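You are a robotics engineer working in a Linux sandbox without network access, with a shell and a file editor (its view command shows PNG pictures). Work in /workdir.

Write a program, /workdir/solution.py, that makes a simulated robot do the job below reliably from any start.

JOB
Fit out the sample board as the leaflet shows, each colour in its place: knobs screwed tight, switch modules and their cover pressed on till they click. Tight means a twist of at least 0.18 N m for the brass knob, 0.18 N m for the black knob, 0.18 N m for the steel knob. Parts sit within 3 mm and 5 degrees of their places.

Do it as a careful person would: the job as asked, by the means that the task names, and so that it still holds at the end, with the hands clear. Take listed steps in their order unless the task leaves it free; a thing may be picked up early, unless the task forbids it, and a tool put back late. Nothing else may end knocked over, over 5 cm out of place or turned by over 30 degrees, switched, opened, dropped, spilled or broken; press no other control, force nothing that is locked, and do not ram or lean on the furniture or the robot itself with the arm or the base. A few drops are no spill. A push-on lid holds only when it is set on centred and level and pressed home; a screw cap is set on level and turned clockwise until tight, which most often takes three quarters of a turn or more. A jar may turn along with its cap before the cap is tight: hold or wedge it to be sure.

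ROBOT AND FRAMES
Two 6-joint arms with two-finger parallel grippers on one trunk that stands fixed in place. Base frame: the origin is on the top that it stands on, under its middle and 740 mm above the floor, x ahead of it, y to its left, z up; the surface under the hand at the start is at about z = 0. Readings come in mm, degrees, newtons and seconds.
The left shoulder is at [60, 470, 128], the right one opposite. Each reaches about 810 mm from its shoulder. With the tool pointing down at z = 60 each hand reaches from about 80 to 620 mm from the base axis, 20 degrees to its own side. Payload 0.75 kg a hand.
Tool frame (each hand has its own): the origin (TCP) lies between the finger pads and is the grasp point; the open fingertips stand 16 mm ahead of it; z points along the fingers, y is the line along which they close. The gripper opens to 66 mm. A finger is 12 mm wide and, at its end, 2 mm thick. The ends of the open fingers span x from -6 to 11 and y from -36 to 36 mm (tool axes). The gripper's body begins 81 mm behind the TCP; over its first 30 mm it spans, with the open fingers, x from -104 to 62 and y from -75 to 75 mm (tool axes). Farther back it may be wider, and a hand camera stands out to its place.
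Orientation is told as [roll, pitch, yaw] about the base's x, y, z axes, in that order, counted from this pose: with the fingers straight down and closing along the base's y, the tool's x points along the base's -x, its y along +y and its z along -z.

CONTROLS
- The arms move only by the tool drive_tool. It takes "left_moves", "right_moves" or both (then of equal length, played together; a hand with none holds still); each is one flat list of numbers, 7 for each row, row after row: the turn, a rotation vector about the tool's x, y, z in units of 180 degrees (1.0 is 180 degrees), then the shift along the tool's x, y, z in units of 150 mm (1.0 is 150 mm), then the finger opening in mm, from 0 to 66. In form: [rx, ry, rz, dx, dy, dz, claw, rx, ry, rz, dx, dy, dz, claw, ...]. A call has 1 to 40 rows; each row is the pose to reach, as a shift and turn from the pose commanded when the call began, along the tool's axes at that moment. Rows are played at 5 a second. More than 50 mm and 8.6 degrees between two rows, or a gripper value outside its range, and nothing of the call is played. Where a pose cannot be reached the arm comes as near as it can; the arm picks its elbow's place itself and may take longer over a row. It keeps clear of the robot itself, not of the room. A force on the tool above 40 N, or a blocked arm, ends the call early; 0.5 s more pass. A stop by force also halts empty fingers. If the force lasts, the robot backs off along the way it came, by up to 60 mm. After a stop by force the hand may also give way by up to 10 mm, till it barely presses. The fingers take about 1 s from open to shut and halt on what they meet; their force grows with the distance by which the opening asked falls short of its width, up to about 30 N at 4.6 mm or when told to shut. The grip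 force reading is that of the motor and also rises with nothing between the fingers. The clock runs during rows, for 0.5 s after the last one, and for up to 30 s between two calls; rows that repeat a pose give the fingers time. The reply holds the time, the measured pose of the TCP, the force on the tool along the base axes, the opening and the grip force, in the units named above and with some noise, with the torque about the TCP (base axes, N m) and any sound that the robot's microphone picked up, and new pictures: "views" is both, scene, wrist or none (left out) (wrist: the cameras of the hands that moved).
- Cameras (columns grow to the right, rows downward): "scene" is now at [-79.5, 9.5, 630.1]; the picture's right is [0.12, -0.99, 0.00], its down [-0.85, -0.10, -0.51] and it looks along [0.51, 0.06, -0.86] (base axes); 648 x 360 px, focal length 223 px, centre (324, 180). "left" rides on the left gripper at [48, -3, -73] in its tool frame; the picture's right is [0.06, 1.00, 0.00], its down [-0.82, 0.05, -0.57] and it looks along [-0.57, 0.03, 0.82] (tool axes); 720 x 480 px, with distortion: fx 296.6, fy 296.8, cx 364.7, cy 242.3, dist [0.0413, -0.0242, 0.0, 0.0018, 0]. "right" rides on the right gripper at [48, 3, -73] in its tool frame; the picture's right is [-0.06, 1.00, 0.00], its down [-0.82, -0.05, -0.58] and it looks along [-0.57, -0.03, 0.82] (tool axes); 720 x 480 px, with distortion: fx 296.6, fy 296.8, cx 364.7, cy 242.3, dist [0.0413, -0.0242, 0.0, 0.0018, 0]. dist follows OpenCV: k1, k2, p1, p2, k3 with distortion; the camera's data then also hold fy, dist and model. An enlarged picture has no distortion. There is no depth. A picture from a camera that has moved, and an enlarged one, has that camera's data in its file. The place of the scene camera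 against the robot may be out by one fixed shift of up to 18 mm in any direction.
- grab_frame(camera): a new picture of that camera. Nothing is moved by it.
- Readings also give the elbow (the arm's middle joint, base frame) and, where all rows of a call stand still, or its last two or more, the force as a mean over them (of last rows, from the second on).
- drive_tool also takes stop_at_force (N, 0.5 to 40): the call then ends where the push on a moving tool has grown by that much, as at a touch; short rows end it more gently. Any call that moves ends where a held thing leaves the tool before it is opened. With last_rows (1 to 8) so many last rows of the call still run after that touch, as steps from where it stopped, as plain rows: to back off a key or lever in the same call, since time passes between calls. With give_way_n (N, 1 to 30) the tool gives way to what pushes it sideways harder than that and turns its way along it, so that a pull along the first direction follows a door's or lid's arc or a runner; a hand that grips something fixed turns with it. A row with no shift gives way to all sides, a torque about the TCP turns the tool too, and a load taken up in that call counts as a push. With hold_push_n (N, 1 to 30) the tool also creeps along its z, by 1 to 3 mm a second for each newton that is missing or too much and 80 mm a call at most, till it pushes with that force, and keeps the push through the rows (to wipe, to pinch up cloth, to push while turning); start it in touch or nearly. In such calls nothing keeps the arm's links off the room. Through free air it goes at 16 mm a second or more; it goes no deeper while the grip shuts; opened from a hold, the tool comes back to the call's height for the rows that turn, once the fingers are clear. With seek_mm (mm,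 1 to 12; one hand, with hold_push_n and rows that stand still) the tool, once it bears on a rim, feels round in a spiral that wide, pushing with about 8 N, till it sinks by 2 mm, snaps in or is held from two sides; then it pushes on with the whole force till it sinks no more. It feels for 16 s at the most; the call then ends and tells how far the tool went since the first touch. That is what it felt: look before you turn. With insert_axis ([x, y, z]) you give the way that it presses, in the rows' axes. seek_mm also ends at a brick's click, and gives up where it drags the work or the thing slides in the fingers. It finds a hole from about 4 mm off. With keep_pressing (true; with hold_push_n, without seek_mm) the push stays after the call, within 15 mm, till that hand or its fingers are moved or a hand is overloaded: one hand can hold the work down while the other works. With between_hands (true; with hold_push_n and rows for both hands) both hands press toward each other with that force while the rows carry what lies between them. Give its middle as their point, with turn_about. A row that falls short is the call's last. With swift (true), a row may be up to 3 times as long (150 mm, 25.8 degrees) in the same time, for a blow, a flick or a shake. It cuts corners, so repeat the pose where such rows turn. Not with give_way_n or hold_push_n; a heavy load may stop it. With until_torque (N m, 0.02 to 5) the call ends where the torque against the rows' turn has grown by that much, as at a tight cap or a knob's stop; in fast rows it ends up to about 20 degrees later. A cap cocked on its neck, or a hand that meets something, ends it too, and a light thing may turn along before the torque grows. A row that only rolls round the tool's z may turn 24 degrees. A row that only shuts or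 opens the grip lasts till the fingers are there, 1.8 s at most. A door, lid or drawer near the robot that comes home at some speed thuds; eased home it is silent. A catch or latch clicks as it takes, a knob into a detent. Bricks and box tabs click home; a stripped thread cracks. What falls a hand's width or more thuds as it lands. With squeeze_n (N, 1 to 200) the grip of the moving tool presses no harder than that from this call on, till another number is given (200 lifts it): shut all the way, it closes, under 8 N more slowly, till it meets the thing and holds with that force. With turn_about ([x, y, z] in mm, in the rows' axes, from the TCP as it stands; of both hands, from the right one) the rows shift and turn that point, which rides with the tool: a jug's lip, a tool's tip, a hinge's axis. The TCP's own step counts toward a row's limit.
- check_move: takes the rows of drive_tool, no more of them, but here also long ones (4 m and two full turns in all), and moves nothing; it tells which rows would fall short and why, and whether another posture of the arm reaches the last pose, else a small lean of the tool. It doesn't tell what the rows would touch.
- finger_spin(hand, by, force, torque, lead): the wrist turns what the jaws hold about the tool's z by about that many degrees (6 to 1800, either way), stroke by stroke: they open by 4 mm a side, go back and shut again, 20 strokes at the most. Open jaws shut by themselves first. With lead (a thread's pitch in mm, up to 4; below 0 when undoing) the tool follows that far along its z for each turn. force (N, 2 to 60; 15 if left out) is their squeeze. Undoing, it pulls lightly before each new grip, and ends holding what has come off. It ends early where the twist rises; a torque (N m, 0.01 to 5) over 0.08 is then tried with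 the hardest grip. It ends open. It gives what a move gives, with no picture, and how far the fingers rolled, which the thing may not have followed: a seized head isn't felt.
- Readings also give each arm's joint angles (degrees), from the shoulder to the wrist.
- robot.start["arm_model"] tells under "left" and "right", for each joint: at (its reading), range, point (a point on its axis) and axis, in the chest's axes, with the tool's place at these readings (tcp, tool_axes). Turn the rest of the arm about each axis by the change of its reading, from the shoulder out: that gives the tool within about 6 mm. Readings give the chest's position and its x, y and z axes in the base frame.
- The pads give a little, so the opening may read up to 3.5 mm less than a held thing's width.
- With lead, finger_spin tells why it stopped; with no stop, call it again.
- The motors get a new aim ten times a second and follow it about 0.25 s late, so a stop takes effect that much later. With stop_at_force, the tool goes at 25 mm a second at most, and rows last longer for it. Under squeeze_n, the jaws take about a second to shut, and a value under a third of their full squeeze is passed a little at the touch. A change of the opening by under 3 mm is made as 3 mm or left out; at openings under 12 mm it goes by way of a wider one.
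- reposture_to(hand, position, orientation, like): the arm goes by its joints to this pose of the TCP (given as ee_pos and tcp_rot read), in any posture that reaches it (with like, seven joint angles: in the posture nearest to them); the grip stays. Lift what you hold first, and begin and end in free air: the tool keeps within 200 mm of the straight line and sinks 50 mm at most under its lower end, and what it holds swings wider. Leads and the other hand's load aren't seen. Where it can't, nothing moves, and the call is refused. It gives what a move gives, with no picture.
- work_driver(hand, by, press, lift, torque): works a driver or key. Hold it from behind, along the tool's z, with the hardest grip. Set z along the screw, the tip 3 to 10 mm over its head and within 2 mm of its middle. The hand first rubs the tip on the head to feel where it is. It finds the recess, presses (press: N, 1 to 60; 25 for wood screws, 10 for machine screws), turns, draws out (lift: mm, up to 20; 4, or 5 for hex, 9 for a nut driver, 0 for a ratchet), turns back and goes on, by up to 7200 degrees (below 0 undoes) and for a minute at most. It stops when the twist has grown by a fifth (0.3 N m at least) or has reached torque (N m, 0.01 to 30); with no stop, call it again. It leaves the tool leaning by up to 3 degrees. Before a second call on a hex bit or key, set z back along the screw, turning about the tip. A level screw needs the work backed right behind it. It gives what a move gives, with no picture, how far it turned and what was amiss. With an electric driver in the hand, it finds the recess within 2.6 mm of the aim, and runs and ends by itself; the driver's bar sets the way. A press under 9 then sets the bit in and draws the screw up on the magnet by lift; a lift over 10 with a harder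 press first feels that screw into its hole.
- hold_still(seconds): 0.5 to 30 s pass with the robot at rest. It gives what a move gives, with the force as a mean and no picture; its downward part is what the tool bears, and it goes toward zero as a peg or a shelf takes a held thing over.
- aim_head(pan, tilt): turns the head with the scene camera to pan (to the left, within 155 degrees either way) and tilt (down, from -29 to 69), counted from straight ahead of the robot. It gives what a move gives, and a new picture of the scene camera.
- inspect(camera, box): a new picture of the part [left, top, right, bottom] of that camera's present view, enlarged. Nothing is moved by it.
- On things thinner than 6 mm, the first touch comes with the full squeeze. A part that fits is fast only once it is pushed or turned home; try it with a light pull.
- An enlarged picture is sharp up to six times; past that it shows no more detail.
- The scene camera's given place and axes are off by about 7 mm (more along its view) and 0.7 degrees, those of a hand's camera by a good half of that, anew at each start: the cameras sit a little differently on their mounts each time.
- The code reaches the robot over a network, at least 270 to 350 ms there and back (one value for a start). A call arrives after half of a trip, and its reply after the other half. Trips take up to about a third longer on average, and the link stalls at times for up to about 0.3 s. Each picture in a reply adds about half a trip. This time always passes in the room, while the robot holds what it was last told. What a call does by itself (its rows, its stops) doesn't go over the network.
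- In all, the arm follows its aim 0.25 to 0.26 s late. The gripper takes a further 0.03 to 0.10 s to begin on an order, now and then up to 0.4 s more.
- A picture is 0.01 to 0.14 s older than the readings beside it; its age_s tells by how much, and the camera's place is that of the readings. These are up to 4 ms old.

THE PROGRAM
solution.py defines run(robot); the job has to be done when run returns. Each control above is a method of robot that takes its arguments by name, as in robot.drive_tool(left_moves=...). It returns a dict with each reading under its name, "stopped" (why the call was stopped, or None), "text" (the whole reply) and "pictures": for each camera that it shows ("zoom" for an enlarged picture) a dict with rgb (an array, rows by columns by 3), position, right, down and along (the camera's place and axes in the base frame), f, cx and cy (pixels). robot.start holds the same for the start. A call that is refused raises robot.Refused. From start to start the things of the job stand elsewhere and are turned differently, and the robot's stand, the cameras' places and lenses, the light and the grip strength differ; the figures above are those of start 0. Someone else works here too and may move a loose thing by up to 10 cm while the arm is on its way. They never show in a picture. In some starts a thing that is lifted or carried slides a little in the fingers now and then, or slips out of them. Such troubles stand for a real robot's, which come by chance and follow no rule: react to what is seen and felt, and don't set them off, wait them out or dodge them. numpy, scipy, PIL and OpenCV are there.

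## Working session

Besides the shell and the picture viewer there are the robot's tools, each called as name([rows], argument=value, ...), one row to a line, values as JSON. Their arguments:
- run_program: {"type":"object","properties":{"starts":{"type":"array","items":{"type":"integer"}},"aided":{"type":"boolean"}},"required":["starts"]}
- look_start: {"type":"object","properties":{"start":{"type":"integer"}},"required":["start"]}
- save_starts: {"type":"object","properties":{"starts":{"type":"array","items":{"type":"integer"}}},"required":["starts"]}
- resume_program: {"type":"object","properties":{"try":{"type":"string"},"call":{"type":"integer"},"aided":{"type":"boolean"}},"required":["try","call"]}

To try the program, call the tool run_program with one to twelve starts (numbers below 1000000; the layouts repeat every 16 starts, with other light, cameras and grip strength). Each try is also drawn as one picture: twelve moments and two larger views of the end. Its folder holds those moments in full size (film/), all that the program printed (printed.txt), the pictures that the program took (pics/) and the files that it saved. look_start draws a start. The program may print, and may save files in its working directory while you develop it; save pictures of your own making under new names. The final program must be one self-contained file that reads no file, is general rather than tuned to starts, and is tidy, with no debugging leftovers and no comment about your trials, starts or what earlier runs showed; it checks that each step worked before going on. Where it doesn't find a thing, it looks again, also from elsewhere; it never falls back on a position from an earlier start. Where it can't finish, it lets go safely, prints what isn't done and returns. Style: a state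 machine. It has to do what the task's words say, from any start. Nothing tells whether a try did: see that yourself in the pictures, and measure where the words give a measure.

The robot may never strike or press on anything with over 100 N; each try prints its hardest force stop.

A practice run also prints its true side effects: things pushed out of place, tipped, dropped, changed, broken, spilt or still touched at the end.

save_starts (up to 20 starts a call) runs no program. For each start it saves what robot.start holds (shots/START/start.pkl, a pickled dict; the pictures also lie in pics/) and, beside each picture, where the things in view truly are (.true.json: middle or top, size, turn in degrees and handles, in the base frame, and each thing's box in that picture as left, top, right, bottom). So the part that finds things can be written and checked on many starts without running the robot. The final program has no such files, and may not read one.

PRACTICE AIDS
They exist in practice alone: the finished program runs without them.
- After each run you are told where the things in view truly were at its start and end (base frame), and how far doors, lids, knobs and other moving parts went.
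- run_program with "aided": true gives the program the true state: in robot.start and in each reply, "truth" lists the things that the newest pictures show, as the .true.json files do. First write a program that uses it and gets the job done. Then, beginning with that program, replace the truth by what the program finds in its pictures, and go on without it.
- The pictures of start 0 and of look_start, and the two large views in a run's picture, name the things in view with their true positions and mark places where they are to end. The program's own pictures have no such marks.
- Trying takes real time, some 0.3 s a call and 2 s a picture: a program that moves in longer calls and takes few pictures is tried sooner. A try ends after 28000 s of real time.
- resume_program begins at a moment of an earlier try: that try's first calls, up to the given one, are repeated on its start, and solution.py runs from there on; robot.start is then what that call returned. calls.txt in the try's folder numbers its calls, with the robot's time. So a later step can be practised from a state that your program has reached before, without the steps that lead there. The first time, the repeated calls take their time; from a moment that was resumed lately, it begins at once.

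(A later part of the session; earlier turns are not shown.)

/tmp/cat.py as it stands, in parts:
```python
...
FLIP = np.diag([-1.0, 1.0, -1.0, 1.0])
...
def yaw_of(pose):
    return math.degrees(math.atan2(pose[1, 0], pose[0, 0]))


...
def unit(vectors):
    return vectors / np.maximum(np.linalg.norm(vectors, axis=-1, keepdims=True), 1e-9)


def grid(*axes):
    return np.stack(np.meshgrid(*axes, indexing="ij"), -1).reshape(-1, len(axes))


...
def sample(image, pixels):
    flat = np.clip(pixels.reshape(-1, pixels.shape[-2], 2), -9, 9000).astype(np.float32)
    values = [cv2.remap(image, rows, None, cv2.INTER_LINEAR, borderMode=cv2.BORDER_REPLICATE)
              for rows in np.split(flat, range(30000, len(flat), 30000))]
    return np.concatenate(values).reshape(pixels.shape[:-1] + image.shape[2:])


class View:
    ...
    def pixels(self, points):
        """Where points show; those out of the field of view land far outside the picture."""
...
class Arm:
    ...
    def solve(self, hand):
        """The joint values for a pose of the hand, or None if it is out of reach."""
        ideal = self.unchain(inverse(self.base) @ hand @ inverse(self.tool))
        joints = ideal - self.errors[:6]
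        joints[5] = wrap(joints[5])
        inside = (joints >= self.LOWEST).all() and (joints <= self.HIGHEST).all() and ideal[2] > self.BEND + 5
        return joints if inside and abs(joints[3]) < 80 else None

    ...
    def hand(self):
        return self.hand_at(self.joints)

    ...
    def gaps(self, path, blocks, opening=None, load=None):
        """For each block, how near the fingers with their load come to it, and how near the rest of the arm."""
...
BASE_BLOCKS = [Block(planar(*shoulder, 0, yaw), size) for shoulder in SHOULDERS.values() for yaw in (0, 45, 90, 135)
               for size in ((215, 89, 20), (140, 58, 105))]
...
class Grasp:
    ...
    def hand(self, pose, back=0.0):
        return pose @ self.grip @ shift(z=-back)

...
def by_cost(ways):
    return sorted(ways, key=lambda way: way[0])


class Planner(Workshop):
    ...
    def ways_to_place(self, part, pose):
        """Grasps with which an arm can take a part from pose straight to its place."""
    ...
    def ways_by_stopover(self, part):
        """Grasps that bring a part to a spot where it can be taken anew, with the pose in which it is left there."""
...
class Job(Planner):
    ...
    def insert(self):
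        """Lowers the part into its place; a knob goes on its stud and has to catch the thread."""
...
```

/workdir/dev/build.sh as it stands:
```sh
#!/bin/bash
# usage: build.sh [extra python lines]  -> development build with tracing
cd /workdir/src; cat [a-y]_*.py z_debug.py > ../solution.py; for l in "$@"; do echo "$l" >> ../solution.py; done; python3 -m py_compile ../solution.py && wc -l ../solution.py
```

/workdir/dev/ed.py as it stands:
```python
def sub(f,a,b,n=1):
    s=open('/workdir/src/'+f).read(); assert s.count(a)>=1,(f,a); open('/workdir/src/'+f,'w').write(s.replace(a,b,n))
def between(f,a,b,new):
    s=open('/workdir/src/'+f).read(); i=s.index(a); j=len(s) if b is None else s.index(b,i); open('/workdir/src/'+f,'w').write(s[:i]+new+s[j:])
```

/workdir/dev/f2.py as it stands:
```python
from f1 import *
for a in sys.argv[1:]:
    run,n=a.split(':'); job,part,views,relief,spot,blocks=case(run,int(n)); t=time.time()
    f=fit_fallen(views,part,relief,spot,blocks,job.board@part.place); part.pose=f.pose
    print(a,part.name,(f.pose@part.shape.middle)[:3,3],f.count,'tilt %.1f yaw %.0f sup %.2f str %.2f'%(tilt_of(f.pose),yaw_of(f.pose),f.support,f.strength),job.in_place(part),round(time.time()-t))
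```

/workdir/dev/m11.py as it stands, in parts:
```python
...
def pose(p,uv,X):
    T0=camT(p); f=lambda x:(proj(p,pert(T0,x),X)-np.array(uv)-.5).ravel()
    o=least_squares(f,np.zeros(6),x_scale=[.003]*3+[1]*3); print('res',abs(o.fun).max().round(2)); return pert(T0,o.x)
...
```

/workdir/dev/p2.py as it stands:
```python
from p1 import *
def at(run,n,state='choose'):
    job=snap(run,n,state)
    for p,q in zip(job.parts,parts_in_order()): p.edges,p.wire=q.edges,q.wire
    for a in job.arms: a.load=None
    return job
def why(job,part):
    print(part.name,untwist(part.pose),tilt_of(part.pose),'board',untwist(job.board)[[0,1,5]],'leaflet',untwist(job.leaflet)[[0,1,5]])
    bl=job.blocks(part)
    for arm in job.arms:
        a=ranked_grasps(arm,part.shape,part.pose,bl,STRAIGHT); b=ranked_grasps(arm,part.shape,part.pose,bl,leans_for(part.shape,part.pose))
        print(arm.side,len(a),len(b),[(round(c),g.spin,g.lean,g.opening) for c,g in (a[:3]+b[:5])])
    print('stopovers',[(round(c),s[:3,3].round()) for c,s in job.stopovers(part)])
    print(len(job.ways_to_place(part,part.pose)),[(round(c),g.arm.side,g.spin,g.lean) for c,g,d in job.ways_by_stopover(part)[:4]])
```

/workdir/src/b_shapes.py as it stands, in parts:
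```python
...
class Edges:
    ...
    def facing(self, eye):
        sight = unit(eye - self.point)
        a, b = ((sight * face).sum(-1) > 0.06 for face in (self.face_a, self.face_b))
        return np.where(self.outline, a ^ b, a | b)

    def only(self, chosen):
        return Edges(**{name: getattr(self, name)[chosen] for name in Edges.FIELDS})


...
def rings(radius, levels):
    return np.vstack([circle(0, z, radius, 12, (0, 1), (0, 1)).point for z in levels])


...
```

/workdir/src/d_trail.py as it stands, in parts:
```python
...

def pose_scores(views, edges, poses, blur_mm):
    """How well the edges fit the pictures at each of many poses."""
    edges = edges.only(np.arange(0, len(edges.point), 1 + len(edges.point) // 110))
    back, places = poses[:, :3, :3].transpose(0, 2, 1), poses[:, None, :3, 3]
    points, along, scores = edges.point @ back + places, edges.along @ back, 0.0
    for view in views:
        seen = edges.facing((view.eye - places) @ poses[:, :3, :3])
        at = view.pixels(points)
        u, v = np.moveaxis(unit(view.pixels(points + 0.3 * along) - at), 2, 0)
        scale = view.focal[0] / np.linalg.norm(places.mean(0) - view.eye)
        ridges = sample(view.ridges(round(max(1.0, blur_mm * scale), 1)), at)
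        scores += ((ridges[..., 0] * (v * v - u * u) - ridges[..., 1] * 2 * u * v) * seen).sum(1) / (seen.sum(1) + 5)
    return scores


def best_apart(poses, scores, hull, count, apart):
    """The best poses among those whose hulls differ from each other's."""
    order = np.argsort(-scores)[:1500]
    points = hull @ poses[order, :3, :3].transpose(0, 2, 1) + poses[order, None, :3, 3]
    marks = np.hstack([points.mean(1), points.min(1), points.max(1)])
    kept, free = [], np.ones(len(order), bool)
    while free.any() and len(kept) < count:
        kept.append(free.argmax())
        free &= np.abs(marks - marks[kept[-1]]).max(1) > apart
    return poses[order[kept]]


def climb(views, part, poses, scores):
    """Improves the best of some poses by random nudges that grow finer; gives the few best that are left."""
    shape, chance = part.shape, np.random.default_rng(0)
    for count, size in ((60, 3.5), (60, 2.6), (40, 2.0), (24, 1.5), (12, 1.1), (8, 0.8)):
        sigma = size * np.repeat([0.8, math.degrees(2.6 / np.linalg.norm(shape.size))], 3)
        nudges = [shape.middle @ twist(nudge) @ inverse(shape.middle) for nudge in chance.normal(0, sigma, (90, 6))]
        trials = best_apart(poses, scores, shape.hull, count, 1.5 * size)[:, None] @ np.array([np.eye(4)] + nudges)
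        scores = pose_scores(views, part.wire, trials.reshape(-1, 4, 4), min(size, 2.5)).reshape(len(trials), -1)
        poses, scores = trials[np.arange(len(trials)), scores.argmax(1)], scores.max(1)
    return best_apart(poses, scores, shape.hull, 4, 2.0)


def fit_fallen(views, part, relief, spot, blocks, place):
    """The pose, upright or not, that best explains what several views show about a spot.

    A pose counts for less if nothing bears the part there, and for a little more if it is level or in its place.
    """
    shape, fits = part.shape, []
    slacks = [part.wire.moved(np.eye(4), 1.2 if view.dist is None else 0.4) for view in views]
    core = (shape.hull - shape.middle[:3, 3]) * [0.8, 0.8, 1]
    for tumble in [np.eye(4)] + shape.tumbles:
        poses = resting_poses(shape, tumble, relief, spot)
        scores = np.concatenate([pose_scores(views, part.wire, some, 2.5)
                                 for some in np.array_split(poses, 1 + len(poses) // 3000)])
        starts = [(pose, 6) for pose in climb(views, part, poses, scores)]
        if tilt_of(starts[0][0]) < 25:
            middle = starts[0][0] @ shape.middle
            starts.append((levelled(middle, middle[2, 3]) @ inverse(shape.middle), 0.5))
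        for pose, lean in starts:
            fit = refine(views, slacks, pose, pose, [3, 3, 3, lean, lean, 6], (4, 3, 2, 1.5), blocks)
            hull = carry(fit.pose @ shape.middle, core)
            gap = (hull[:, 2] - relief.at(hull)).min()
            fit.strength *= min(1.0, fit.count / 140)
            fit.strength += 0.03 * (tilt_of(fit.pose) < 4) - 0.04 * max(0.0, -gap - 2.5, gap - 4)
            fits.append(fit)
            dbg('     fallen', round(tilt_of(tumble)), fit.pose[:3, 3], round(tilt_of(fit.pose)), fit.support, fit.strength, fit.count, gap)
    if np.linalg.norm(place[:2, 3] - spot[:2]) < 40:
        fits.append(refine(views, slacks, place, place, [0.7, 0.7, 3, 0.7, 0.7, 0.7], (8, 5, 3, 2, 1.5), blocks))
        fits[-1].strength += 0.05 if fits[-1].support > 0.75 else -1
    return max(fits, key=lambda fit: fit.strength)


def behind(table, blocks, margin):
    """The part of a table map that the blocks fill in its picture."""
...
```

```bash
cd /workdir; python3 - <<'E'
import sys; sys.path.insert(0,'dev')
from ed import *
between('d_trail.py','def pose_scores','def best_apart','''def blackness(views, part, poses):
    """For a black part, whose edges are faint on the board: how dark the pictures are where it would be."""
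    if part.finish != "black":
        return np.zeros(len(poses))
    points = np.vstack([rings(9, [20])[::2], [0, 0, 3], [0, 0, 8]]) @ poses[:, :3, :3].transpose(0, 2, 1)
    shades = [sample(view.smooth, view.pixels(points + poses[:, None, :3, 3])).max(2) for view in views]
    return -0.3 * np.log(np.add(shades, 10)).mean((0, 2))


def pose_scores(views, part, poses, blur_mm):
    """How well a part fits the pictures at each of many poses."""
    edges = part.wire.only(np.arange(0, len(part.wire.point), 1 + len(part.wire.point) // 110))
    back, places = poses[:, :3, :3].transpose(0, 2, 1), poses[:, None, :3, 3]
    points, along = edges.point @ back + places, edges.along @ back
    scores = len(views) * blackness(views, part, poses)
    for view in views:
        seen = edges.facing((view.eye - places) @ poses[:, :3, :3])
        at = view.pixels(points)
        u, v = np.moveaxis(unit(view.pixels(points + 0.3 * along) - at), 2, 0)
        scale = view.focal[0] / np.linalg.norm(places.mean(0) - view.eye)
        ridges = sample(view.ridges(round(max(1.0, blur_mm * scale), 1)), at)
        scores += ((ridges[..., 0] * (v * v - u * u) - ridges[..., 1] * 2 * u * v) * seen).sum(1) / (seen.sum(1) + 5)
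    return scores


''')
sub('d_trail.py','pose_scores(views, part.wire, trials','pose_scores(views, part, trials')
sub('d_trail.py','pose_scores(views, part.wire, some','pose_scores(views, part, some')
sub('d_trail.py','''    return max(fits, key=lambda fit: fit.strength)


def behind''','''    return max(fits, key=lambda fit: fit.strength + blackness(views, part, fit.pose[None])[0])


def behind''')
E
cd dev; python3 f2.py 022_start47:1244 022_start33:1100 022_start45:952 022_start41:1053 022_start44:1071 & python3 f2.py 022_start41:1101 022_start41:1142 022_start44:1053 022_start44:1179 022_start44:1101; wait
```

```text
022_start41:1101 black knob [341.99 304.19  16.41] 211 tilt 30.1 yaw 7 sup 0.79 str 0.62 False 10
022_start41:1142 black knob [345.52 308.93  15.16] 311 tilt 90.3 yaw 102 sup 0.96 str 0.84 False 9
022_start44:1053 black knob [350.91 180.91  45.13] 226 tilt 168.9 yaw -178 sup 0.78 str 0.51 False 10
022_start44:1179 black knob [330.94 306.83  13.85] 319 tilt 89.3 yaw -88 sup 0.96 str 0.88 False 10
022_start44:1101 black knob [353.64 179.05  36.  ] 297 tilt 96.2 yaw -121 sup 0.95 str 0.80 False 10
022_start47:1244 black knob [291.33  71.58  51.2 ] 260 tilt 0.0 yaw 146 sup 0.90 str 0.91 False 10
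022_start33:1100 black knob [340.62  33.69  43.46] 250 tilt 42.9 yaw -149 sup 0.83 str 0.47 False 9
022_start45:952 black knob [413.18 115.81  43.31] 283 tilt 47.7 yaw 125 sup 0.94 str 0.79 False 10
022_start41:1053 black knob [522.21 113.67  13.64] 203 tilt 154.0 yaw -130 sup 0.77 str 0.54 False 10
022_start44:1071 black knob [352.12 180.82  43.59] 232 tilt 173.0 yaw -169 sup 0.79 str 0.52 False 10
```

```bash
cd /workdir; python3 - <<'E'
import sys; sys.path.insert(0,'dev')
from ed import *
sub('d_trail.py','np.vstack([rings(9, [20])[::2], [0, 0, 3], [0, 0, 8]]) @ poses','grid([-4, 4], [-4, 4], [15, 22]) @ poses')
sub('d_trail.py','np.log(np.add(shades, 10))','np.log(np.clip(shades, 20, 70) + 10)')
E
cd dev; python3 f2.py 022_start47:1244 022_start33:1100 022_start45:952 022_start41:1053 022_start44:1071 & python3 f2.py 022_start41:1101 022_start41:1142 022_start44:1053 022_start44:1179 022_start44:1101; wait
```

```text
022_start41:1101 black knob [342.91 304.88  15.66] 307 tilt 87.7 yaw 116 sup 0.95 str 0.75 False 10
022_start41:1142 black knob [345.5  308.97  15.29] 317 tilt 91.0 yaw 102 sup 0.97 str 0.85 False 9
022_start44:1053 black knob [349.65 180.08  43.19] 203 tilt 156.2 yaw 162 sup 0.73 str 0.49 False 10
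022_start44:1179 black knob [330.87 306.83  14.02] 318 tilt 88.7 yaw 84 sup 0.96 str 0.89 False 9
022_start44:1101 black knob [353.66 179.05  36.04] 301 tilt 95.3 yaw -119 sup 0.96 str 0.81 False 10
022_start47:1244 black knob [291.35  71.63  51.19] 263 tilt 0.0 yaw 7 sup 0.91 str 0.91 False 10
022_start33:1100 black knob [339.72  28.91  40.33] 290 tilt 68.4 yaw 17 sup 0.90 str 0.55 False 9
022_start45:952 black knob [413.15 115.69  42.76] 286 tilt 46.6 yaw 72 sup 0.95 str 0.80 False 10
022_start41:1053 black knob [526.18 111.46  15.77] 258 tilt 174.6 yaw -156 sup 0.85 str 0.70 False 9
022_start44:1071 black knob [349.19 180.69  45.13] 201 tilt 160.8 yaw 158 sup 0.76 str 0.54 False 9
```

```bash
cd /workdir; dev/build.sh
```

```text
2494 ../solution.py
```

run_program(starts=[60,51,52,55,56,58,59,48,49,50], aided=true)

```text
start 60: the program ran to its end; ended at 1944 s after 1008 calls; force stops 0; side effects: none; picture: runs/023_start60/film.png
truly, at the start (base frame, mm): marble sample middle [470.0, -456.0, 10.0], turned -66.0 degrees; granite sample middle [474.0, -368.0, 10.0], turned 89.0 degrees; limestone sample middle [285.0, -376.0, 10.0], turned -106.0 degrees; terrazzo sample middle [315.0, -230.0, 10.0], turned -98.0 degrees; blue door sample middle [394.0, 288.0, 9.0], turned 69.0 degrees; white door sample middle [433.0, 446.0, 9.0], turned 174.0 degrees; green door sample middle [133.0, 75.0, 9.0], turned -20.0 degrees; brass knob middle [163.0, 347.0, 13.0], turned -99.0 degrees; black knob middle [279.0, 387.0, 13.0], turned -15.0 degrees; steel knob middle [597.0, 361.0, 13.0], turned -58.0 degrees; switch module middle [187.0, -102.0, 14.0], turned -68.0 degrees; switch module middle [655.0, -276.0, 14.0], turned -163.0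 degrees; switch cover middle [433.0, -239.0, 5.0], turned -170.0 degrees; sample board middle [360.0, 35.0, 23.0], turned -90.0 degrees; leaflet middle [633.0, 1.0, 133.0], turned -85.0 degrees
truly, at the end (base frame, mm): marble sample middle [293.0, 160.0, 31.0], turned -90.0 degrees; granite sample middle [293.0, 76.0, 31.0], turned 90.0 degrees; limestone sample middle [294.0, -9.0, 31.0], turned -90.0 degrees; terrazzo sample middle [294.0, -95.0, 31.0], turned -90.0 degrees; blue door sample middle [399.0, 161.0, 30.0], turned -90.0 degrees; white door sample middle [399.0, 76.0, 30.0], turned -90.0 degrees; green door sample middle [400.0, -8.0, 30.0], turned -90.0 degrees; brass knob middle [379.0, 161.0, 52.0], turned -119.0 degrees; black knob middle [379.0, 76.0, 52.0], turned -53.0 degrees; steel knob middle [380.0, -9.0, 52.0], turned -67.0 degrees; switch module middle [381.0, -94.0, 32.0], turned -90.0 degrees; switch module middle [418.0, -94.0, 32.0], turned -90.0 degrees; switch cover middle [400.0, -94.0, 32.0], turned -90.0 degrees
approach: the brass knob is not where it was
The sample board is fitted out.

start 51: the program ran to its end; ended at 1759 s after 921 calls; force stops 0; side effects: none; picture: runs/023_start51/film.png
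truly, at the start (base frame, mm): marble sample middle [460.0, -344.0, 10.0], turned 71.0 degrees; granite sample middle [235.0, -469.0, 10.0], turned -176.0 degrees; limestone sample middle [122.0, -330.0, 10.0], turned -174.0 degrees; terrazzo sample middle [322.0, -429.0, 10.0], turned 47.0 degrees; blue door sample middle [50.0, 146.0, 9.0], turned 24.0 degrees; white door sample middle [437.0, 244.0, 9.0], turned -90.0 degrees; green door sample middle [374.0, 375.0, 9.0], turned -48.0 degrees; brass knob middle [215.0, 274.0, 13.0], turned -17.0 degrees; black knob middle [159.0, 215.0, 13.0], turned -48.0 degrees; steel knob middle [414.0, 141.0, 13.0], turned -86.0 degrees; switch module middle [296.0, -357.0, 14.0], turned 72.0 degrees; switch module middle [39.0, -228.0, 14.0], turned -30.0 degrees; switch cover middle [416.0, -148.0, 5.0], turned -179.0 degrees; leaflet middle [554.0, -65.0, 133.0], turned -90.0 degrees; sample board middle [260.0, -65.0, 23.0], turned -90.0 degrees
truly, at the end (base frame, mm): marble sample middle [190.0, 63.0, 31.0], turned -179.0 degrees; granite sample middle [192.0, -22.0, 31.0], turned -179.0 degrees; limestone sample middle [193.0, -107.0, 31.0], turned 91.0 degrees; terrazzo sample middle [194.0, -192.0, 31.0], turned 91.0 degrees; blue door sample middle [297.0, 64.0, 30.0], turned -89.0 degrees; white door sample middle [298.0, -21.0, 30.0], turned -89.0 degrees; green door sample middle [299.0, -106.0, 30.0], turned -89.0 degrees; brass knob middle [276.0, 64.0, 52.0], turned -31.0 degrees; black knob middle [278.0, -21.0, 52.0], turned -96.0 degrees; steel knob middle [279.0, -106.0, 52.0], turned -55.0 degrees; switch module middle [319.0, -191.0, 32.0], turned 90.0 degrees; switch module middle [282.0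, -191.0, 32.0], turned -89.0 degrees; switch cover middle [300.0, -191.0, 32.0], turned 91.0 degrees
The sample board is fitted out.

start 52: the program ran to its end; ended at 2607 s after 1346 calls; force stops 0; side effects: none; picture: runs/023_start52/film.png
truly, at the start (base frame, mm): marble sample middle [348.0, -282.0, 10.0], turned -9.0 degrees; granite sample middle [500.0, -295.0, 10.0], turned -111.0 degrees; limestone sample middle [356.0, -370.0, 10.0], turned 81.0 degrees; terrazzo sample middle [128.0, -229.0, 10.0], turned 102.0 degrees; blue door sample middle [131.0, 160.0, 9.0], turned 173.0 degrees; white door sample middle [393.0, 234.0, 9.0], turned -87.0 degrees; green door sample middle [362.0, 439.0, 9.0], turned -138.0 degrees; brass knob middle [534.0, 320.0, 13.0], turned -5.0 degrees; black knob middle [172.0, 268.0, 13.0], turned -110.0 degrees; steel knob middle [533.0, 276.0, 13.0], turned -2.0 degrees; switch module middle [412.0, -231.0, 14.0], turned 80.0 degrees; switch module middle [268.0, -335.0, 14.0], turned 6.0 degrees; switch cover middle [222.0, -495.0, 5.0], turned 147.0 degrees; sample board middle [310.0, -15.0, 23.0], turned -90.0 degrees; leaflet middle [587.0, 1.0, 133.0], turned -90.0 degrees
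truly, at the end (base frame, mm): marble sample middle [241.0, 111.0, 31.0], turned 1.0 degrees; granite sample middle [242.0, 25.0, 31.0], turned -89.0 degrees; limestone sample middle [242.0, -60.0, 31.0], turned 90.0 degrees; terrazzo sample middle [244.0, -144.0, 31.0], turned 91.0 degrees; blue door sample middle [347.0, 111.0, 30.0], turned -89.0 degrees; white door sample middle [348.0, 27.0, 30.0], turned -89.0 degrees; green door sample middle [348.0, -59.0, 30.0], turned -89.0 degrees; brass knob middle [327.0, 111.0, 52.0], turned -88.0 degrees; black knob middle [328.0, 26.0, 52.0], turned -120.0 degrees; steel knob middle [329.0, -59.0, 52.0], turned 108.0 degrees; switch module middle [331.0, -144.0, 32.0], turned 91.0 degrees; switch module middle [368.0, -143.0, 32.0], turned 90.0 degrees; switch cover middle [222.0, -495.0, 5.0], turned 147.0 degrees
insert: the steel knob is askew between the fingers
take: the fingers do not get down beside the switch cover
Not done: switch cover

start 55: the program ran to its end; ended at 1963 s after 1030 calls; force stops 0; side effects: none; picture: runs/023_start55/film.png
truly, at the start (base frame, mm): marble sample middle [216.0, -418.0, 10.0], turned 6.0 degrees; granite sample middle [376.0, -322.0, 10.0], turned -40.0 degrees; limestone sample middle [168.0, -80.0, 10.0], turned -165.0 degrees; terrazzo sample middle [190.0, -235.0, 10.0], turned 7.0 degrees; blue door sample middle [233.0, 244.0, 9.0], turned -169.0 degrees; white door sample middle [436.0, 210.0, 9.0], turned -163.0 degrees; green door sample middle [517.0, 378.0, 9.0], turned -67.0 degrees; brass knob middle [319.0, 287.0, 13.0], turned 69.0 degrees; black knob middle [537.0, 274.0, 13.0], turned -89.0 degrees; steel knob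 middle [251.0, 365.0, 13.0], turned -124.0 degrees; switch module middle [105.0, -322.0, 14.0], turned 142.0 degrees; switch module middle [344.0, -425.0, 14.0], turned -147.0 degrees; switch cover middle [524.0, -367.0, 5.0], turned 121.0 degrees; sample board middle [360.0, -65.0, 23.0], turned -90.0 degrees; leaflet middle [601.0, -63.0, 133.0], turned -92.0 degrees
truly, at the end (base frame, mm): marble sample middle [290.0, 60.0, 31.0], turned 0.0 degrees; granite sample middle [290.0, -26.0, 31.0], turned 0.0 degrees; limestone sample middle [291.0, -110.0, 31.0], turned -180.0 degrees; terrazzo sample middle [291.0, -195.0, 31.0], turned 0.0 degrees; blue door sample middle [396.0, 61.0, 30.0], turned -90.0 degrees; white door sample middle [396.0, -25.0, 30.0], turned -90.0 degrees; green door sample middle [397.0, -110.0, 30.0], turned -90.0 degrees; brass knob middle [376.0, 60.0, 52.0], turned 57.0 degrees; black knob middle [376.0, -25.0, 52.0], turned -25.0 degrees; steel knob middle [377.0, -110.0, 52.0], turned -43.0 degrees; switch module middle [416.0, -194.0, 32.0], turned 90.0 degrees; switch module middle [379.0, -195.0, 32.0], turned -90.0 degrees; switch cover middle [397.0, -195.0, 32.0], turned -90.0 degrees
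approach: the granite sample is not where it was
The sample board is fitted out.

start 56: the program ran to its end; ended at 1858 s after 966 calls; force stops 0; side effects: none; picture: runs/023_start56/film.png
truly, at the start (base frame, mm): marble sample middle [582.0, -359.0, 10.0], turned -117.0 degrees; granite sample middle [168.0, -304.0, 10.0], turned 58.0 degrees; limestone sample middle [337.0, -261.0, 10.0], turned 42.0 degrees; terrazzo sample middle [365.0, -479.0, 10.0], turned 177.0 degrees; blue door sample middle [240.0, 246.0, 9.0], turned 56.0 degrees; white door sample middle [366.0, 284.0, 9.0], turned -86.0 degrees; green door sample middle [359.0, 444.0, 9.0], turned 175.0 degrees; brass knob middle [313.0, 352.0, 13.0], turned 51.0 degrees; black knob middle [466.0, 298.0, 13.0], turned -70.0 degrees; steel knob middle [186.0, 354.0, 13.0], turned -21.0 degrees; switch module middle [425.0, -238.0, 14.0], turned -22.0 degrees; switch module middle [459.0, -171.0, 14.0], turned 0.0 degrees; switch cover middle [230.0, -419.0, 5.0], turned -88.0 degrees; sample board middle [310.0, -15.0, 23.0], turned -90.0 degrees; leaflet middle [600.0, 2.0, 133.0], turned -90.0 degrees
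truly, at the end (base frame, mm): marble sample middle [241.0, 111.0, 31.0], turned -90.0 degrees; granite sample middle [242.0, 25.0, 31.0], turned 90.0 degrees; limestone sample middle [242.0, -60.0, 31.0], turned 0.0 degrees; terrazzo sample middle [243.0, -144.0, 31.0], turned -179.0 degrees; blue door sample middle [347.0, 112.0, 30.0], turned -90.0 degrees; white door sample middle [347.0, 27.0, 30.0], turned -90.0 degrees; green door sample middle [348.0, -59.0, 30.0], turned -89.0 degrees; brass knob middle [327.0, 111.0, 52.0], turned 41.0 degrees; black knob middle [328.0, 26.0, 52.0], turned -89.0 degrees; steel knob middle [328.0, -59.0, 52.0], turned 99.0 degrees; switch module middle [330.0, -144.0, 32.0], turned -90.0 degrees; switch module middle [367.0, -144.0, 32.0], turned 90.0 degrees; switch cover middle [349.0, -144.0, 32.0], turned -90.0 degrees
The sample board is fitted out.

start 58: the program ran to its end; ended at 2002 s after 1019 calls; force stops 0; side effects: none; picture: runs/023_start58/film.png
truly, at the start (base frame, mm): marble sample middle [491.0, -463.0, 10.0], turned 14.0 degrees; granite sample middle [352.0, -334.0, 10.0], turned -143.0 degrees; limestone sample middle [134.0, -167.0, 10.0], turned -162.0 degrees; terrazzo sample middle [137.0, -278.0, 10.0], turned -73.0 degrees; blue door sample middle [416.0, 421.0, 9.0], turned 117.0 degrees; white door sample middle [377.0, 287.0, 9.0], turned 15.0 degrees; green door sample middle [79.0, 197.0, 9.0], turned -94.0 degrees; brass knob middle [231.0, 349.0, 13.0], turned -119.0 degrees; black knob middle [274.0, 245.0, 13.0], turned 149.0 degrees; steel knob middle [266.0, 472.0, 13.0], turned 90.0 degrees; switch module middle [277.0, -318.0, 14.0], turned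 73.0 degrees; switch module middle [257.0, -379.0, 14.0], turned -116.0 degrees; switch cover middle [467.0, -316.0, 5.0], turned -58.0 degrees; sample board middle [310.0, -15.0, 23.0], turned -90.0 degrees; leaflet middle [565.0, -19.0, 133.0], turned -96.0 degrees
truly, at the end (base frame, mm): marble sample middle [239.0, 111.0, 31.0], turned 1.0 degrees; granite sample middle [241.0, 26.0, 31.0], turned -179.0 degrees; limestone sample middle [243.0, -59.0, 31.0], turned 91.0 degrees; terrazzo sample middle [243.0, -144.0, 31.0], turned -89.0 degrees; blue door sample middle [345.0, 113.0, 30.0], turned -89.0 degrees; white door sample middle [348.0, 27.0, 30.0], turned -89.0 degrees; green door sample middle [349.0, -57.0, 30.0], turned -89.0 degrees; brass knob middle [326.0, 112.0, 52.0], turned -124.0 degrees; black knob middle [327.0, 27.0, 52.0], turned 138.0 degrees; steel knob middle [328.0, -58.0, 52.0], turned -158.0 degrees; switch module middle [368.0, -142.0, 32.0], turned 91.0 degrees; switch module middle [331.0, -142.0, 32.0], turned -89.0 degrees; switch cover middle [350.0, -142.0, 32.0], turned 91.0 degrees
approach: the granite sample is not where it was
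approach: the limestone sample is not where it was
The sample board is fitted out.

start 59: the program ran to its end; ended at 2162 s after 1121 calls; force stops 0; side effects: none; picture: runs/023_start59/film.png
truly, at the start (base frame, mm): marble sample middle [357.0, -321.0, 10.0], turned -17.0 degrees; granite sample middle [82.0, -307.0, 10.0], turned 155.0 degrees; limestone sample middle [268.0, -441.0, 10.0], turned 119.0 degrees; terrazzo sample middle [183.0, -268.0, 10.0], turned -73.0 degrees; blue door sample middle [215.0, 301.0, 9.0], turned -155.0 degrees; white door sample middle [376.0, 236.0, 9.0], turned -109.0 degrees; green door sample middle [134.0, 139.0, 9.0], turned -141.0 degrees; brass knob middle [280.0, 389.0, 13.0], turned 177.0 degrees; black knob middle [237.0, 173.0, 13.0], turned 78.0 degrees; steel knob middle [510.0, 274.0, 13.0], turned -160.0 degrees; switch module middle [256.0, -338.0, 14.0], turned 174.0 degrees; switch module middle [540.0, -408.0, 14.0], turned -50.0 degrees; switch cover middle [648.0, -450.0, 5.0], turned -81.0 degrees; sample board middle [360.0, -65.0, 23.0], turned -90.0 degrees; leaflet middle [632.0, -88.0, 133.0], turned -95.0 degrees
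truly, at the end (base frame, mm): marble sample middle [291.0, 60.0, 31.0], turned 0.0 degrees; granite sample middle [292.0, -25.0, 31.0], turned 91.0 degrees; limestone sample middle [293.0, -110.0, 31.0], turned 90.0 degrees; terrazzo sample middle [293.0, -195.0, 31.0], turned -90.0 degrees; blue door sample middle [397.0, 61.0, 30.0], turned -89.0 degrees; white door sample middle [398.0, -24.0, 30.0], turned -90.0 degrees; green door sample middle [399.0, -109.0, 30.0], turned -89.0 degrees; brass knob middle [377.0, 61.0, 52.0], turned 152.0 degrees; black knob middle [378.0, -24.0, 52.0], turned 153.0 degrees; steel knob middle [378.0, -109.0, 52.0], turned -83.0 degrees; switch module middle [418.0, -194.0, 32.0], turned 90.0 degrees; switch module middle [381.0, -194.0, 32.0], turned 91.0 degrees; switch cover middle [399.0, -194.0, 32.0], turned -89.0 degrees
bring: the right arm was stopped: stopped in row 6 (right hand): the held thing left the tool; the commanded pose is now the measured one
The sample board is fitted out.

start 48: the program ran to its end; ended at 1871 s after 992 calls; force stops 0; side effects: none; picture: runs/023_start48/film.png
truly, at the start (base frame, mm): marble sample middle [529.0, -302.0, 10.0], turned 63.0 degrees; granite sample middle [140.0, 42.0, 10.0], turned -173.0 degrees; limestone sample middle [177.0, -358.0, 10.0], turned -46.0 degrees; terrazzo sample middle [540.0, -432.0, 10.0], turned -75.0 degrees; blue door sample middle [130.0, 283.0, 9.0], turned 103.0 degrees; white door sample middle [446.0, 315.0, 9.0], turned -105.0 degrees; green door sample middle [264.0, 321.0, 9.0], turned -69.0 degrees; brass knob middle [253.0, 399.0, 13.0], turned -167.0 degrees; black knob middle [396.0, 456.0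, 13.0], turned 111.0 degrees; steel knob middle [366.0, 398.0, 13.0], turned 176.0 degrees; switch module middle [289.0, -298.0, 14.0], turned 3.0 degrees; switch module middle [523.0, -131.0, 14.0], turned 163.0 degrees; switch cover middle [403.0, -233.0, 5.0], turned 92.0 degrees; sample board middle [360.0, 35.0, 23.0], turned -90.0 degrees; leaflet middle [654.0, 35.0, 133.0], turned -90.0 degrees
truly, at the end (base frame, mm): marble sample middle [292.0, 160.0, 31.0], turned 90.0 degrees; granite sample middle [292.0, 76.0, 31.0], turned -179.0 degrees; limestone sample middle [293.0, -10.0, 31.0], turned -90.0 degrees; terrazzo sample middle [293.0, -94.0, 31.0], turned -89.0 degrees; blue door sample middle [398.0, 161.0, 30.0], turned -89.0 degrees; white door sample middle [398.0, 76.0, 30.0], turned -90.0 degrees; green door sample middle [399.0, -9.0, 30.0], turned -90.0 degrees; brass knob middle [378.0, 161.0, 52.0], turned -176.0 degrees; black knob middle [378.0, 76.0, 52.0], turned 107.0 degrees; steel knob middle [379.0, -9.0, 52.0], turned -75.0 degrees; switch module middle [380.0, -94.0, 32.0], turned 90.0 degrees; switch module middle [417.0, -94.0, 32.0], turned -90.0 degrees; switch cover middle [399.0, -94.0, 32.0], turned 90.0 degrees
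The sample board is fitted out.

start 49: the program ran to its end; ended at 1920 s after 1048 calls; force stops 0; side effects: none; picture: runs/023_start49/film.png
truly, at the start (base frame, mm): marble sample middle [397.0, -199.0, 10.0], turned -50.0 degrees; granite sample middle [148.0, -32.0, 10.0], turned 162.0 degrees; limestone sample middle [209.0, -205.0, 10.0], turned -153.0 degrees; terrazzo sample middle [425.0, -354.0, 10.0], turned -59.0 degrees; blue door sample middle [345.0, 407.0, 9.0], turned 38.0 degrees; white door sample middle [103.0, 68.0, 9.0], turned 3.0 degrees; green door sample middle [307.0, 291.0, 9.0], turned -109.0 degrees; brass knob middle [562.0, 418.0, 13.0], turned -32.0 degrees; black knob middle [412.0, 247.0, 13.0], turned 76.0 degrees; steel knob middle [166.0, 295.0, 13.0], turned -97.0 degrees; switch module middle [473.0, -219.0, 14.0], turned 143.0 degrees; switch module middle [321.0, -235.0, 14.0], turned -145.0 degrees; switch cover middle [261.0, -350.0, 5.0], turned 169.0 degrees; sample board middle [360.0, 35.0, 23.0], turned -90.0 degrees; leaflet middle [604.0, 56.0, 133.0], turned -92.0 degrees
truly, at the end (base frame, mm): marble sample middle [292.0, 160.0, 31.0], turned -90.0 degrees; granite sample middle [292.0, 75.0, 31.0], turned -180.0 degrees; limestone sample middle [293.0, -9.0, 31.0], turned -180.0 degrees; terrazzo sample middle [293.0, -95.0, 31.0], turned -90.0 degrees; blue door sample middle [397.0, 161.0, 30.0], turned -90.0 degrees; white door sample middle [398.0, 76.0, 30.0], turned -90.0 degrees; green door sample middle [399.0, -9.0, 30.0], turned -90.0 degrees; brass knob middle [377.0, 161.0, 52.0], turned -39.0 degrees; black knob middle [378.0, 76.0, 52.0], turned 116.0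 degrees; steel knob middle [379.0, -9.0, 52.0], turned 12.0 degrees; switch module middle [418.0, -94.0, 32.0], turned -90.0 degrees; switch module middle [381.0, -94.0, 32.0], turned -89.0 degrees; switch cover middle [399.0, -94.0, 32.0], turned 91.0 degrees
bring: the right arm was stopped: stopped in row 7 (right hand): the held thing left the tool; the commanded pose is now the measured one
The sample board is fitted out.

start 50: the program ran to its end; ended at 1983 s after 1061 calls; force stops 0; side effects: none; picture: runs/023_start50/film.png
truly, at the start (base frame, mm): marble sample middle [352.0, -369.0, 10.0], turned 107.0 degrees; granite sample middle [42.0, -97.0, 10.0], turned 146.0 degrees; limestone sample middle [53.0, -186.0, 10.0], turned 32.0 degrees; terrazzo sample middle [259.0, -484.0, 10.0], turned 23.0 degrees; blue door sample middle [83.0, 296.0, 9.0], turned 5.0 degrees; white door sample middle [325.0, 196.0, 9.0], turned -96.0 degrees; green door sample middle [212.0, 392.0, 9.0], turned -82.0 degrees; brass knob middle [425.0, 242.0, 13.0], turned 164.0 degrees; black knob middle [105.0, 196.0, 13.0], turned -110.0 degrees; steel knob middle [420.0, 99.0, 13.0], turned 176.0 degrees; switch module middle [412.0, -172.0, 14.0], turned -105.0 degrees; switch module middle [516.0, -477.0, 14.0], turned -130.0 degrees; switch cover middle [460.0, -360.0, 5.0], turned 87.0 degrees; leaflet middle [554.0, -65.0, 133.0], turned -90.0 degrees; sample board middle [260.0, -65.0, 23.0], turned -90.0 degrees
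truly, at the end (base frame, mm): marble sample middle [192.0, 60.0, 31.0], turned 90.0 degrees; granite sample middle [193.0, -24.0, 31.0], turned -180.0 degrees; limestone sample middle [194.0, -109.0, 31.0], turned 0.0 degrees; terrazzo sample middle [194.0, -194.0, 31.0], turned 0.0 degrees; blue door sample middle [299.0, 61.0, 30.0], turned -90.0 degrees; white door sample middle [299.0, -24.0, 30.0], turned -89.0 degrees; green door sample middle [299.0, -109.0, 30.0], turned -90.0 degrees; brass knob middle [279.0, 61.0, 52.0], turned 137.0 degrees; black knob middle [279.0, -24.0, 52.0], turned -166.0 degrees; steel knob middle [280.0, -109.0, 52.0], turned -153.0 degrees; switch module middle [282.0, -194.0, 32.0], turned 90.0 degrees; switch module middle [319.0, -194.0, 32.0], turned -89.0 degrees; switch cover middle [300.0, -194.0, 32.0], turned 91.0 degrees
bring: the right arm was stopped: stopped in row 7 (right hand): the held thing left the tool; the commanded pose is now the measured one
bring: the right arm was stopped: stopped in row 13 (right hand): the held thing left the tool; the commanded pose is now the measured one
The sample board is fitted out.
```

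```bash
cd /workdir/dev; python3 story.py 023_start52 'switch cover' 60 --all | cut -c1-190 | head -70
```

```text
== 023_start52 switch cover
 946 CHOOSE right 18.7 180 (0 0) 66.0 False 
 949  see [-2.39 -1.01 -0.51 0.10 -0.09 -0.01] 0.79 0.73 121 
 952  see [-0.11 0.08 0.29 0.06 -0.01 0.05] 0.83 0.78 128 
 963 SETBACK take the fingers do not get down beside the  <[222 -495 5] y237 t0>
 980  leads [222.0 -478.0] [724.0 -446.0] [221.7 -498.1] [722.0 546.0] [722.0 366.0] 
 990  examined [228.36 -487.55 7.00] -> [222.14 -498.77 4.83] yaw 56.47 tilt 2.34 0.87 0.85 607 <[222 -495 5] y237 t0>
 999  see [0.17 -0.17 -0.62 -0.23 0.16 0.21] 0.96 0.93 131 
1022  leads [222.0 -478.0] [724.0 -446.0] [267.1 -498.8] [722.0 546.0] [722.0 366.0] 
1032  examined [228.36 -487.55 7.00] -> [222.20 -498.81 4.91] yaw 56.56 tilt 1.25 0.85 0.83 593 <[222 -495 5] y237 t0>
1041  see [0.30 -0.07 -0.76 -0.23 0.16 0.10] 0.95 0.92 130 
1064  leads [222.0 -478.0] [724.0 -446.0] [267.4 -498.8] [722.0 546.0] [722.0 366.0] 
1074  examined [228.36 -487.55 7.00] -> [222.38 -498.80 4.84] yaw 56.52 tilt 0.34 0.89 0.87 621 <[222 -495 5] y237 t0>
1083  see [-0.38 -0.23 -0.76 -0.22 0.16 0.17] 0.94 0.91 130 
1106  leads [222.0 -478.0] [724.0 -446.0] [266.9 -499.0] [722.0 546.0] [722.0 366.0] 
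1116  examined [228.36 -487.55 7.00] -> [222.24 -499.05 4.51] yaw 56.48 tilt 1.27 0.89 0.87 619 <[222 -495 5] y237 t0>
1125  see [0.01 0.30 -0.42 -0.21 0.16 0.18] 0.96 0.92 131 
1148  leads [222.0 -478.0] [724.0 -446.0] [267.1 -498.7] [722.0 546.0] [722.0 366.0] 
1158  examined [228.36 -487.55 7.00] -> [222.15 -498.91 4.90] yaw 56.52 tilt 0.43 0.88 0.86 613 <[222 -495 5] y237 t0>
1167  see [0.16 0.08 -0.83 -0.28 0.14 0.10] 0.95 0.92 130 
1190  leads [222.0 -478.0] [724.0 -446.0] [267.2 -498.8] [722.0 546.0] [722.0 366.0] 
1200  examined [228.36 -487.55 7.00] -> [222.17 -498.78 5.00] yaw 56.51 tilt 0.07 0.88 0.86 610 <[222 -495 5] y237 t0>
1209  see [-0.00 -0.02 -0.84 -0.24 0.16 0.12] 0.94 0.91 129 
1232  leads [222.0 -478.0] [724.0 -446.0] [267.1 -498.8] [722.0 546.0] [722.0 366.0] 
1242  examined [228.36 -487.55 7.00] -> [222.35 -498.89 5.16] yaw 56.52 tilt 0.58 0.86 0.84 596 <[222 -495 5] y237 t0>
1251  see [-0.03 -0.23 -0.95 -0.27 0.16 0.17] 0.94 0.91 129 
1274  leads [222.0 -478.0] [724.0 -446.0] [267.2 -499.1] [722.0 546.0] [722.0 366.0] 
1284  examined [228.36 -487.55 7.00] -> [222.18 -498.85 4.54] yaw 56.50 tilt 1.45 0.89 0.87 618 <[222 -495 5] y237 t0>
1293  see [0.22 -0.37 -0.52 -0.22 0.15 0.20] 0.96 0.93 131 
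1316  leads [222.0 -478.0] [724.0 -446.0] [267.2 -499.1] [722.0 546.0] [722.0 366.0] 
1326  examined [228.36 -487.55 7.00] -> [222.05 -498.95 4.40] yaw 56.47 tilt 2.11 0.89 0.87 620 <[222 -495 5] y237 t0>
1335  see [0.34 -0.12 -0.34 -0.23 0.14 0.17] 0.95 0.92 130 
```

```bash
cd /workdir/dev; awk '$1>=946 && $1<=1012' ../runs/023_start52/trace.txt | grep -v "fallen\|STATE\|travel" | cut -c1-200 | head -40; python3 show.py 023_start52 952 999
```

```text
 946  1781 CHOOSE switch cover right 18.70 180 (0 0) 66.00 False
 949  1793   see switch cover [-2.39 -1.01 -0.51 0.10 -0.09 -0.01] 0.79 0.73 121
 950  1795    >> drive_tool None right hand out of reach, approached as far as the arm can: row 2 (row 2: the arm would meet the robot's body; short by 7.0 mm and 1.0 degrees)
 952  1796   see switch cover [-0.11 0.08 0.29 0.06 -0.01 0.05] 0.83 0.78 128
 953  1798    >> drive_tool None right hand out of reach, approached as far as the arm can: row 3 (row 3: the arm would meet the robot's body; short by 11.0 mm and 0.0 degrees)
 953  1798    settle 0 [-6.27 2.10 28.71 0.28 1.38 -0.56] [-0.28 5.34 3.18 -0.01 -9.92 -0.89]
 954  1800    >> drive_tool None right hand out of reach, approached as far as the arm can: row 4 (row 4: the arm would meet the robot's body; short by 5.0 mm and 0.0 degrees)
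 954  1800    settle 1 [-11.79 3.53 38.71 0.68 3.04 -0.84] [-0.26 6.54 4.58 -0.14 -14.23 -1.12]
 955  1802    >> drive_tool None right hand out of reach, approached as far as the arm can: row 7 (row 7: the arm would meet the robot's body; short by 8.0 mm and 1.0 degrees)
 955  1802    settle 2 [-17.78 4.48 44.07 0.98 4.53 -0.90] [-0.16 7.24 5.23 -0.17 -17.10 -1.08]
 956  1805    settle 3 [-16.62 3.15 43.77 0.90 4.11 -0.59] [0.20 7.30 5.16 -0.12 -16.65 -0.43]
 957  1808    settle 4 [-14.75 6.88 44.37 0.80 3.90 1.22] [-1.36 7.27 5.31 -0.11 -16.57 -0.19]
 958  1811    >> drive_tool None right hand out of reach, approached as far as the arm can: row 11 (row 11: the arm would meet the robot's body; short by 7.0 mm and 1.0 degrees)
 958  1811    settle 0 [-17.27 5.73 57.87 1.01 4.50 0.30] [-0.64 10.16 6.65 -0.17 -21.41 -0.38]
 959  1814    settle 1 [-17.18 4.10 57.97 0.89 4.47 -0.30] [-0.19 10.15 6.68 -0.04 -21.38 -0.60]
 960  1818    settle 2 [-17.57 2.76 58.48 0.77 4.44 -0.70] [0.16 10.30 6.70 0.10 -21.50 -0.72]
 961  1821    settle 3 [-16.44 6.91 57.68 0.74 4.31 0.80] [-1.44 10.21 6.59 0.04 -21.17 -0.77]
 962  1825    settle 4 [-17.27 3.41 58.68 0.67 4.50 -0.31] [-0.25 10.24 6.78 0.20 -21.56 -0.77]
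 963  1828    settle 5 [-17.17 4.57 59.36 1.06 4.47 -1.00] [-0.10 10.31 6.88 -0.24 -21.77 -1.12]
 963  1828    settle 0 [-17.17 4.57 59.36 1.06 4.47 -1.00] [-0.10 10.31 6.88 -0.24 -21.77 -1.12]
 963  1828 SETBACK take the fingers do not get down beside the switch cover
 975  1841 survey board still [0.66 0.77 0.42 0.12 0.04 -0.04] 0.76
 980  1841   leads [222.00 -478.00] [724.00 -446.00] [221.73 -498.15] [722.00 546.00] [722.00 366.00]
 990  1873   examined [228.36 -487.55 7.00] -> [222.14 -498.77 4.83] yaw 56.47 tilt 2.34 0.87 0.85 607
 991  1873   refused right 33.40 0 (0 0)
 992  1873   refused right 38.66 0 (0 30)
 993  1873   refused right 38.72 0 (0 30)
 994  1873   refused right 41.14 0 (0 30)
 995  1873   refused right 41.20 0 (0 30)
 996  1873 DRAG switch cover right [239.40 -510.19 25.83 0.00 0.00 0.00] [45.00 0.00 0.00] [221.98 -498.64 -0.17 0.00 0.00 56.47]
 999  1889   see switch cover [0.17 -0.17 -0.62 -0.23 0.16 0.21] 0.96 0.93 131
1000  1892    settle 0 [-16.33 3.41 57.17 0.82 4.43 -0.09] [-0.11 8.35 6.79 0.11 -19.64 -0.22]
1001  1896    settle 1 [-15.99 3.40 56.87 1.03 4.53 -0.20] [0.09 8.11 6.88 -0.07 -19.63 -0.05]
1002  1899    settle 2 [-16.16 4.84 56.18 0.91 4.53 0.31] [-0.49 8.15 6.71 0.03 -19.48 -0.17]
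1003  1903    settle 3 [-16.49 2.51 57.58 0.82 4.53 -0.10] [0.15 8.29 6.91 0.16 -19.81 0.01]
1004  1906    settle 4 [-16.50 4.59 57.46 1.03 4.62 -0.21] [-0.25 8.26 6.90 -0.08 -19.89 -0.40]
1005  1913   pressed [-18.65 4.12 55.03 1.04 5.03 0.02] [0.20 -0.50 0.50]
1006  1919   dragged [-4.43 -2.11 56.89 0.60 3.36 -1.89] [-0.20 -0.10 0.90]
```

View /tmp/show.png

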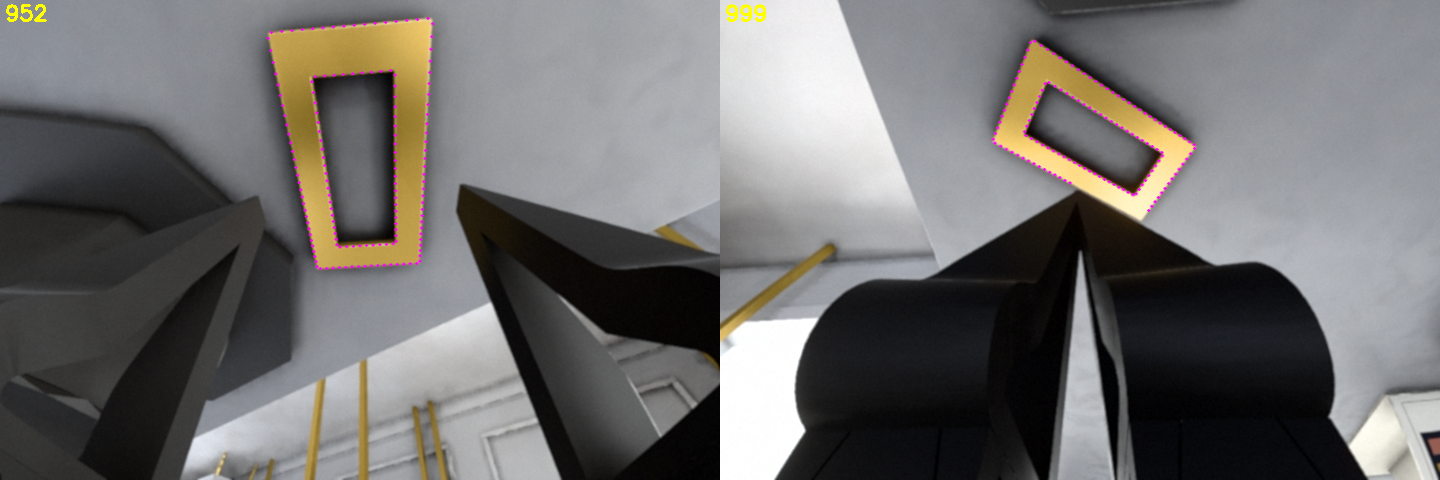

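```bash
cd /workdir/dev; python3 - <<'E'
from p2 import *
L=log('023_start52')
for c in L['calls']:
    if c['n'] in (946,949,950,951,952,953): print(c['n'],c['call'],c.get('right_joint angles'),c.get('right_ee_pos'),c.get('right_tcp_rot'),c['text'][:200] if c['call']=='check_move' else '')
job=at('023_start52',945); p=job.parts[12]; job.part=p; arm=job.arms[1]
w=job.ways_to_place(p,p.pose); w2=job.ways_by_stopover(p)
for c,g,d in by_cost(w+w2)[:14]:
    h=g.hand(p.pose); print(round(c),g.spin,g.lean,g.opening,h[:3,3].round(),round(yaw_of(h@FLIP)),arm.solve(h).round(),arm.gaps([arm.solve(h)],BASE_BLOCKS,g.opening).min(0).round())
E
grep -l "out of reach" ../runs/02[123]*/trace.txt | xargs grep -c "out of reach, appr"
```

```text
946 check_move None None None every row is in reach
949 grab_frame None None None 
950 drive_tool [-9.6, -27.7, 0.0, 150.6, 1.2, 57.5, 115.2] [222.4, -493.9, 58.9] [-0.7, 0.7, -125.5] 
951 drive_tool [-9.7, -27.7, 0.0, 150.6, 1.2, 57.5, 115.2] [222.2, -493.9, 58.8] [-0.8, 0.7, -125.5] 
952 grab_frame None None None 
953 drive_tool [-9.8, -28.4, 0.0, 150.2, 1.6, 60.0, 115.0] [216.7, -492.1, 62.5] [-2.3, 0.4, -125.6] 
19 180 (0, 0) 66.0 [ 224. -497.   19.] -123 [ -9. -19. 154.   1.  46. 115.] [14.  6.]
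25 180 (0, 0) 63.0 [ 224. -497.   19.] -123 [ -9. -19. 154.   1.  46. 115.] [15.  6.]
29 180 (0, 0) 66.0 [ 224. -497.   22.] -123 [ -9. -20. 154.   1.  47. 115.] [16.  6.]
32 0 (0, 0) 66.0 [ 235. -480.   19.] 57 [ -3. -18. 153.   1.  45. -58.] [24.  9.]
38 0 (0, 30) 66.0 [ 227. -493.   18.] 57 [ 16.  -1. 144. -21.  63. -25.] [20. 31.]
38 0 (0, 30) 66.0 [ 227. -493.   18.] 57 [ 16.  -1. 144. -21.  63. -25.] [20. 31.]
40 0 (0, 30) 66.0 [ 227. -493.   18.] 57 [ 16.  -1. 144. -21.  63. -25.] [20. 31.]
40 0 (0, 30) 66.0 [ 227. -493.   18.] 57 [ 16.  -1. 144. -21.  63. -25.] [20. 31.]
../runs/022_start38/trace.txt:1
../runs/023_start52/trace.txt:5
```

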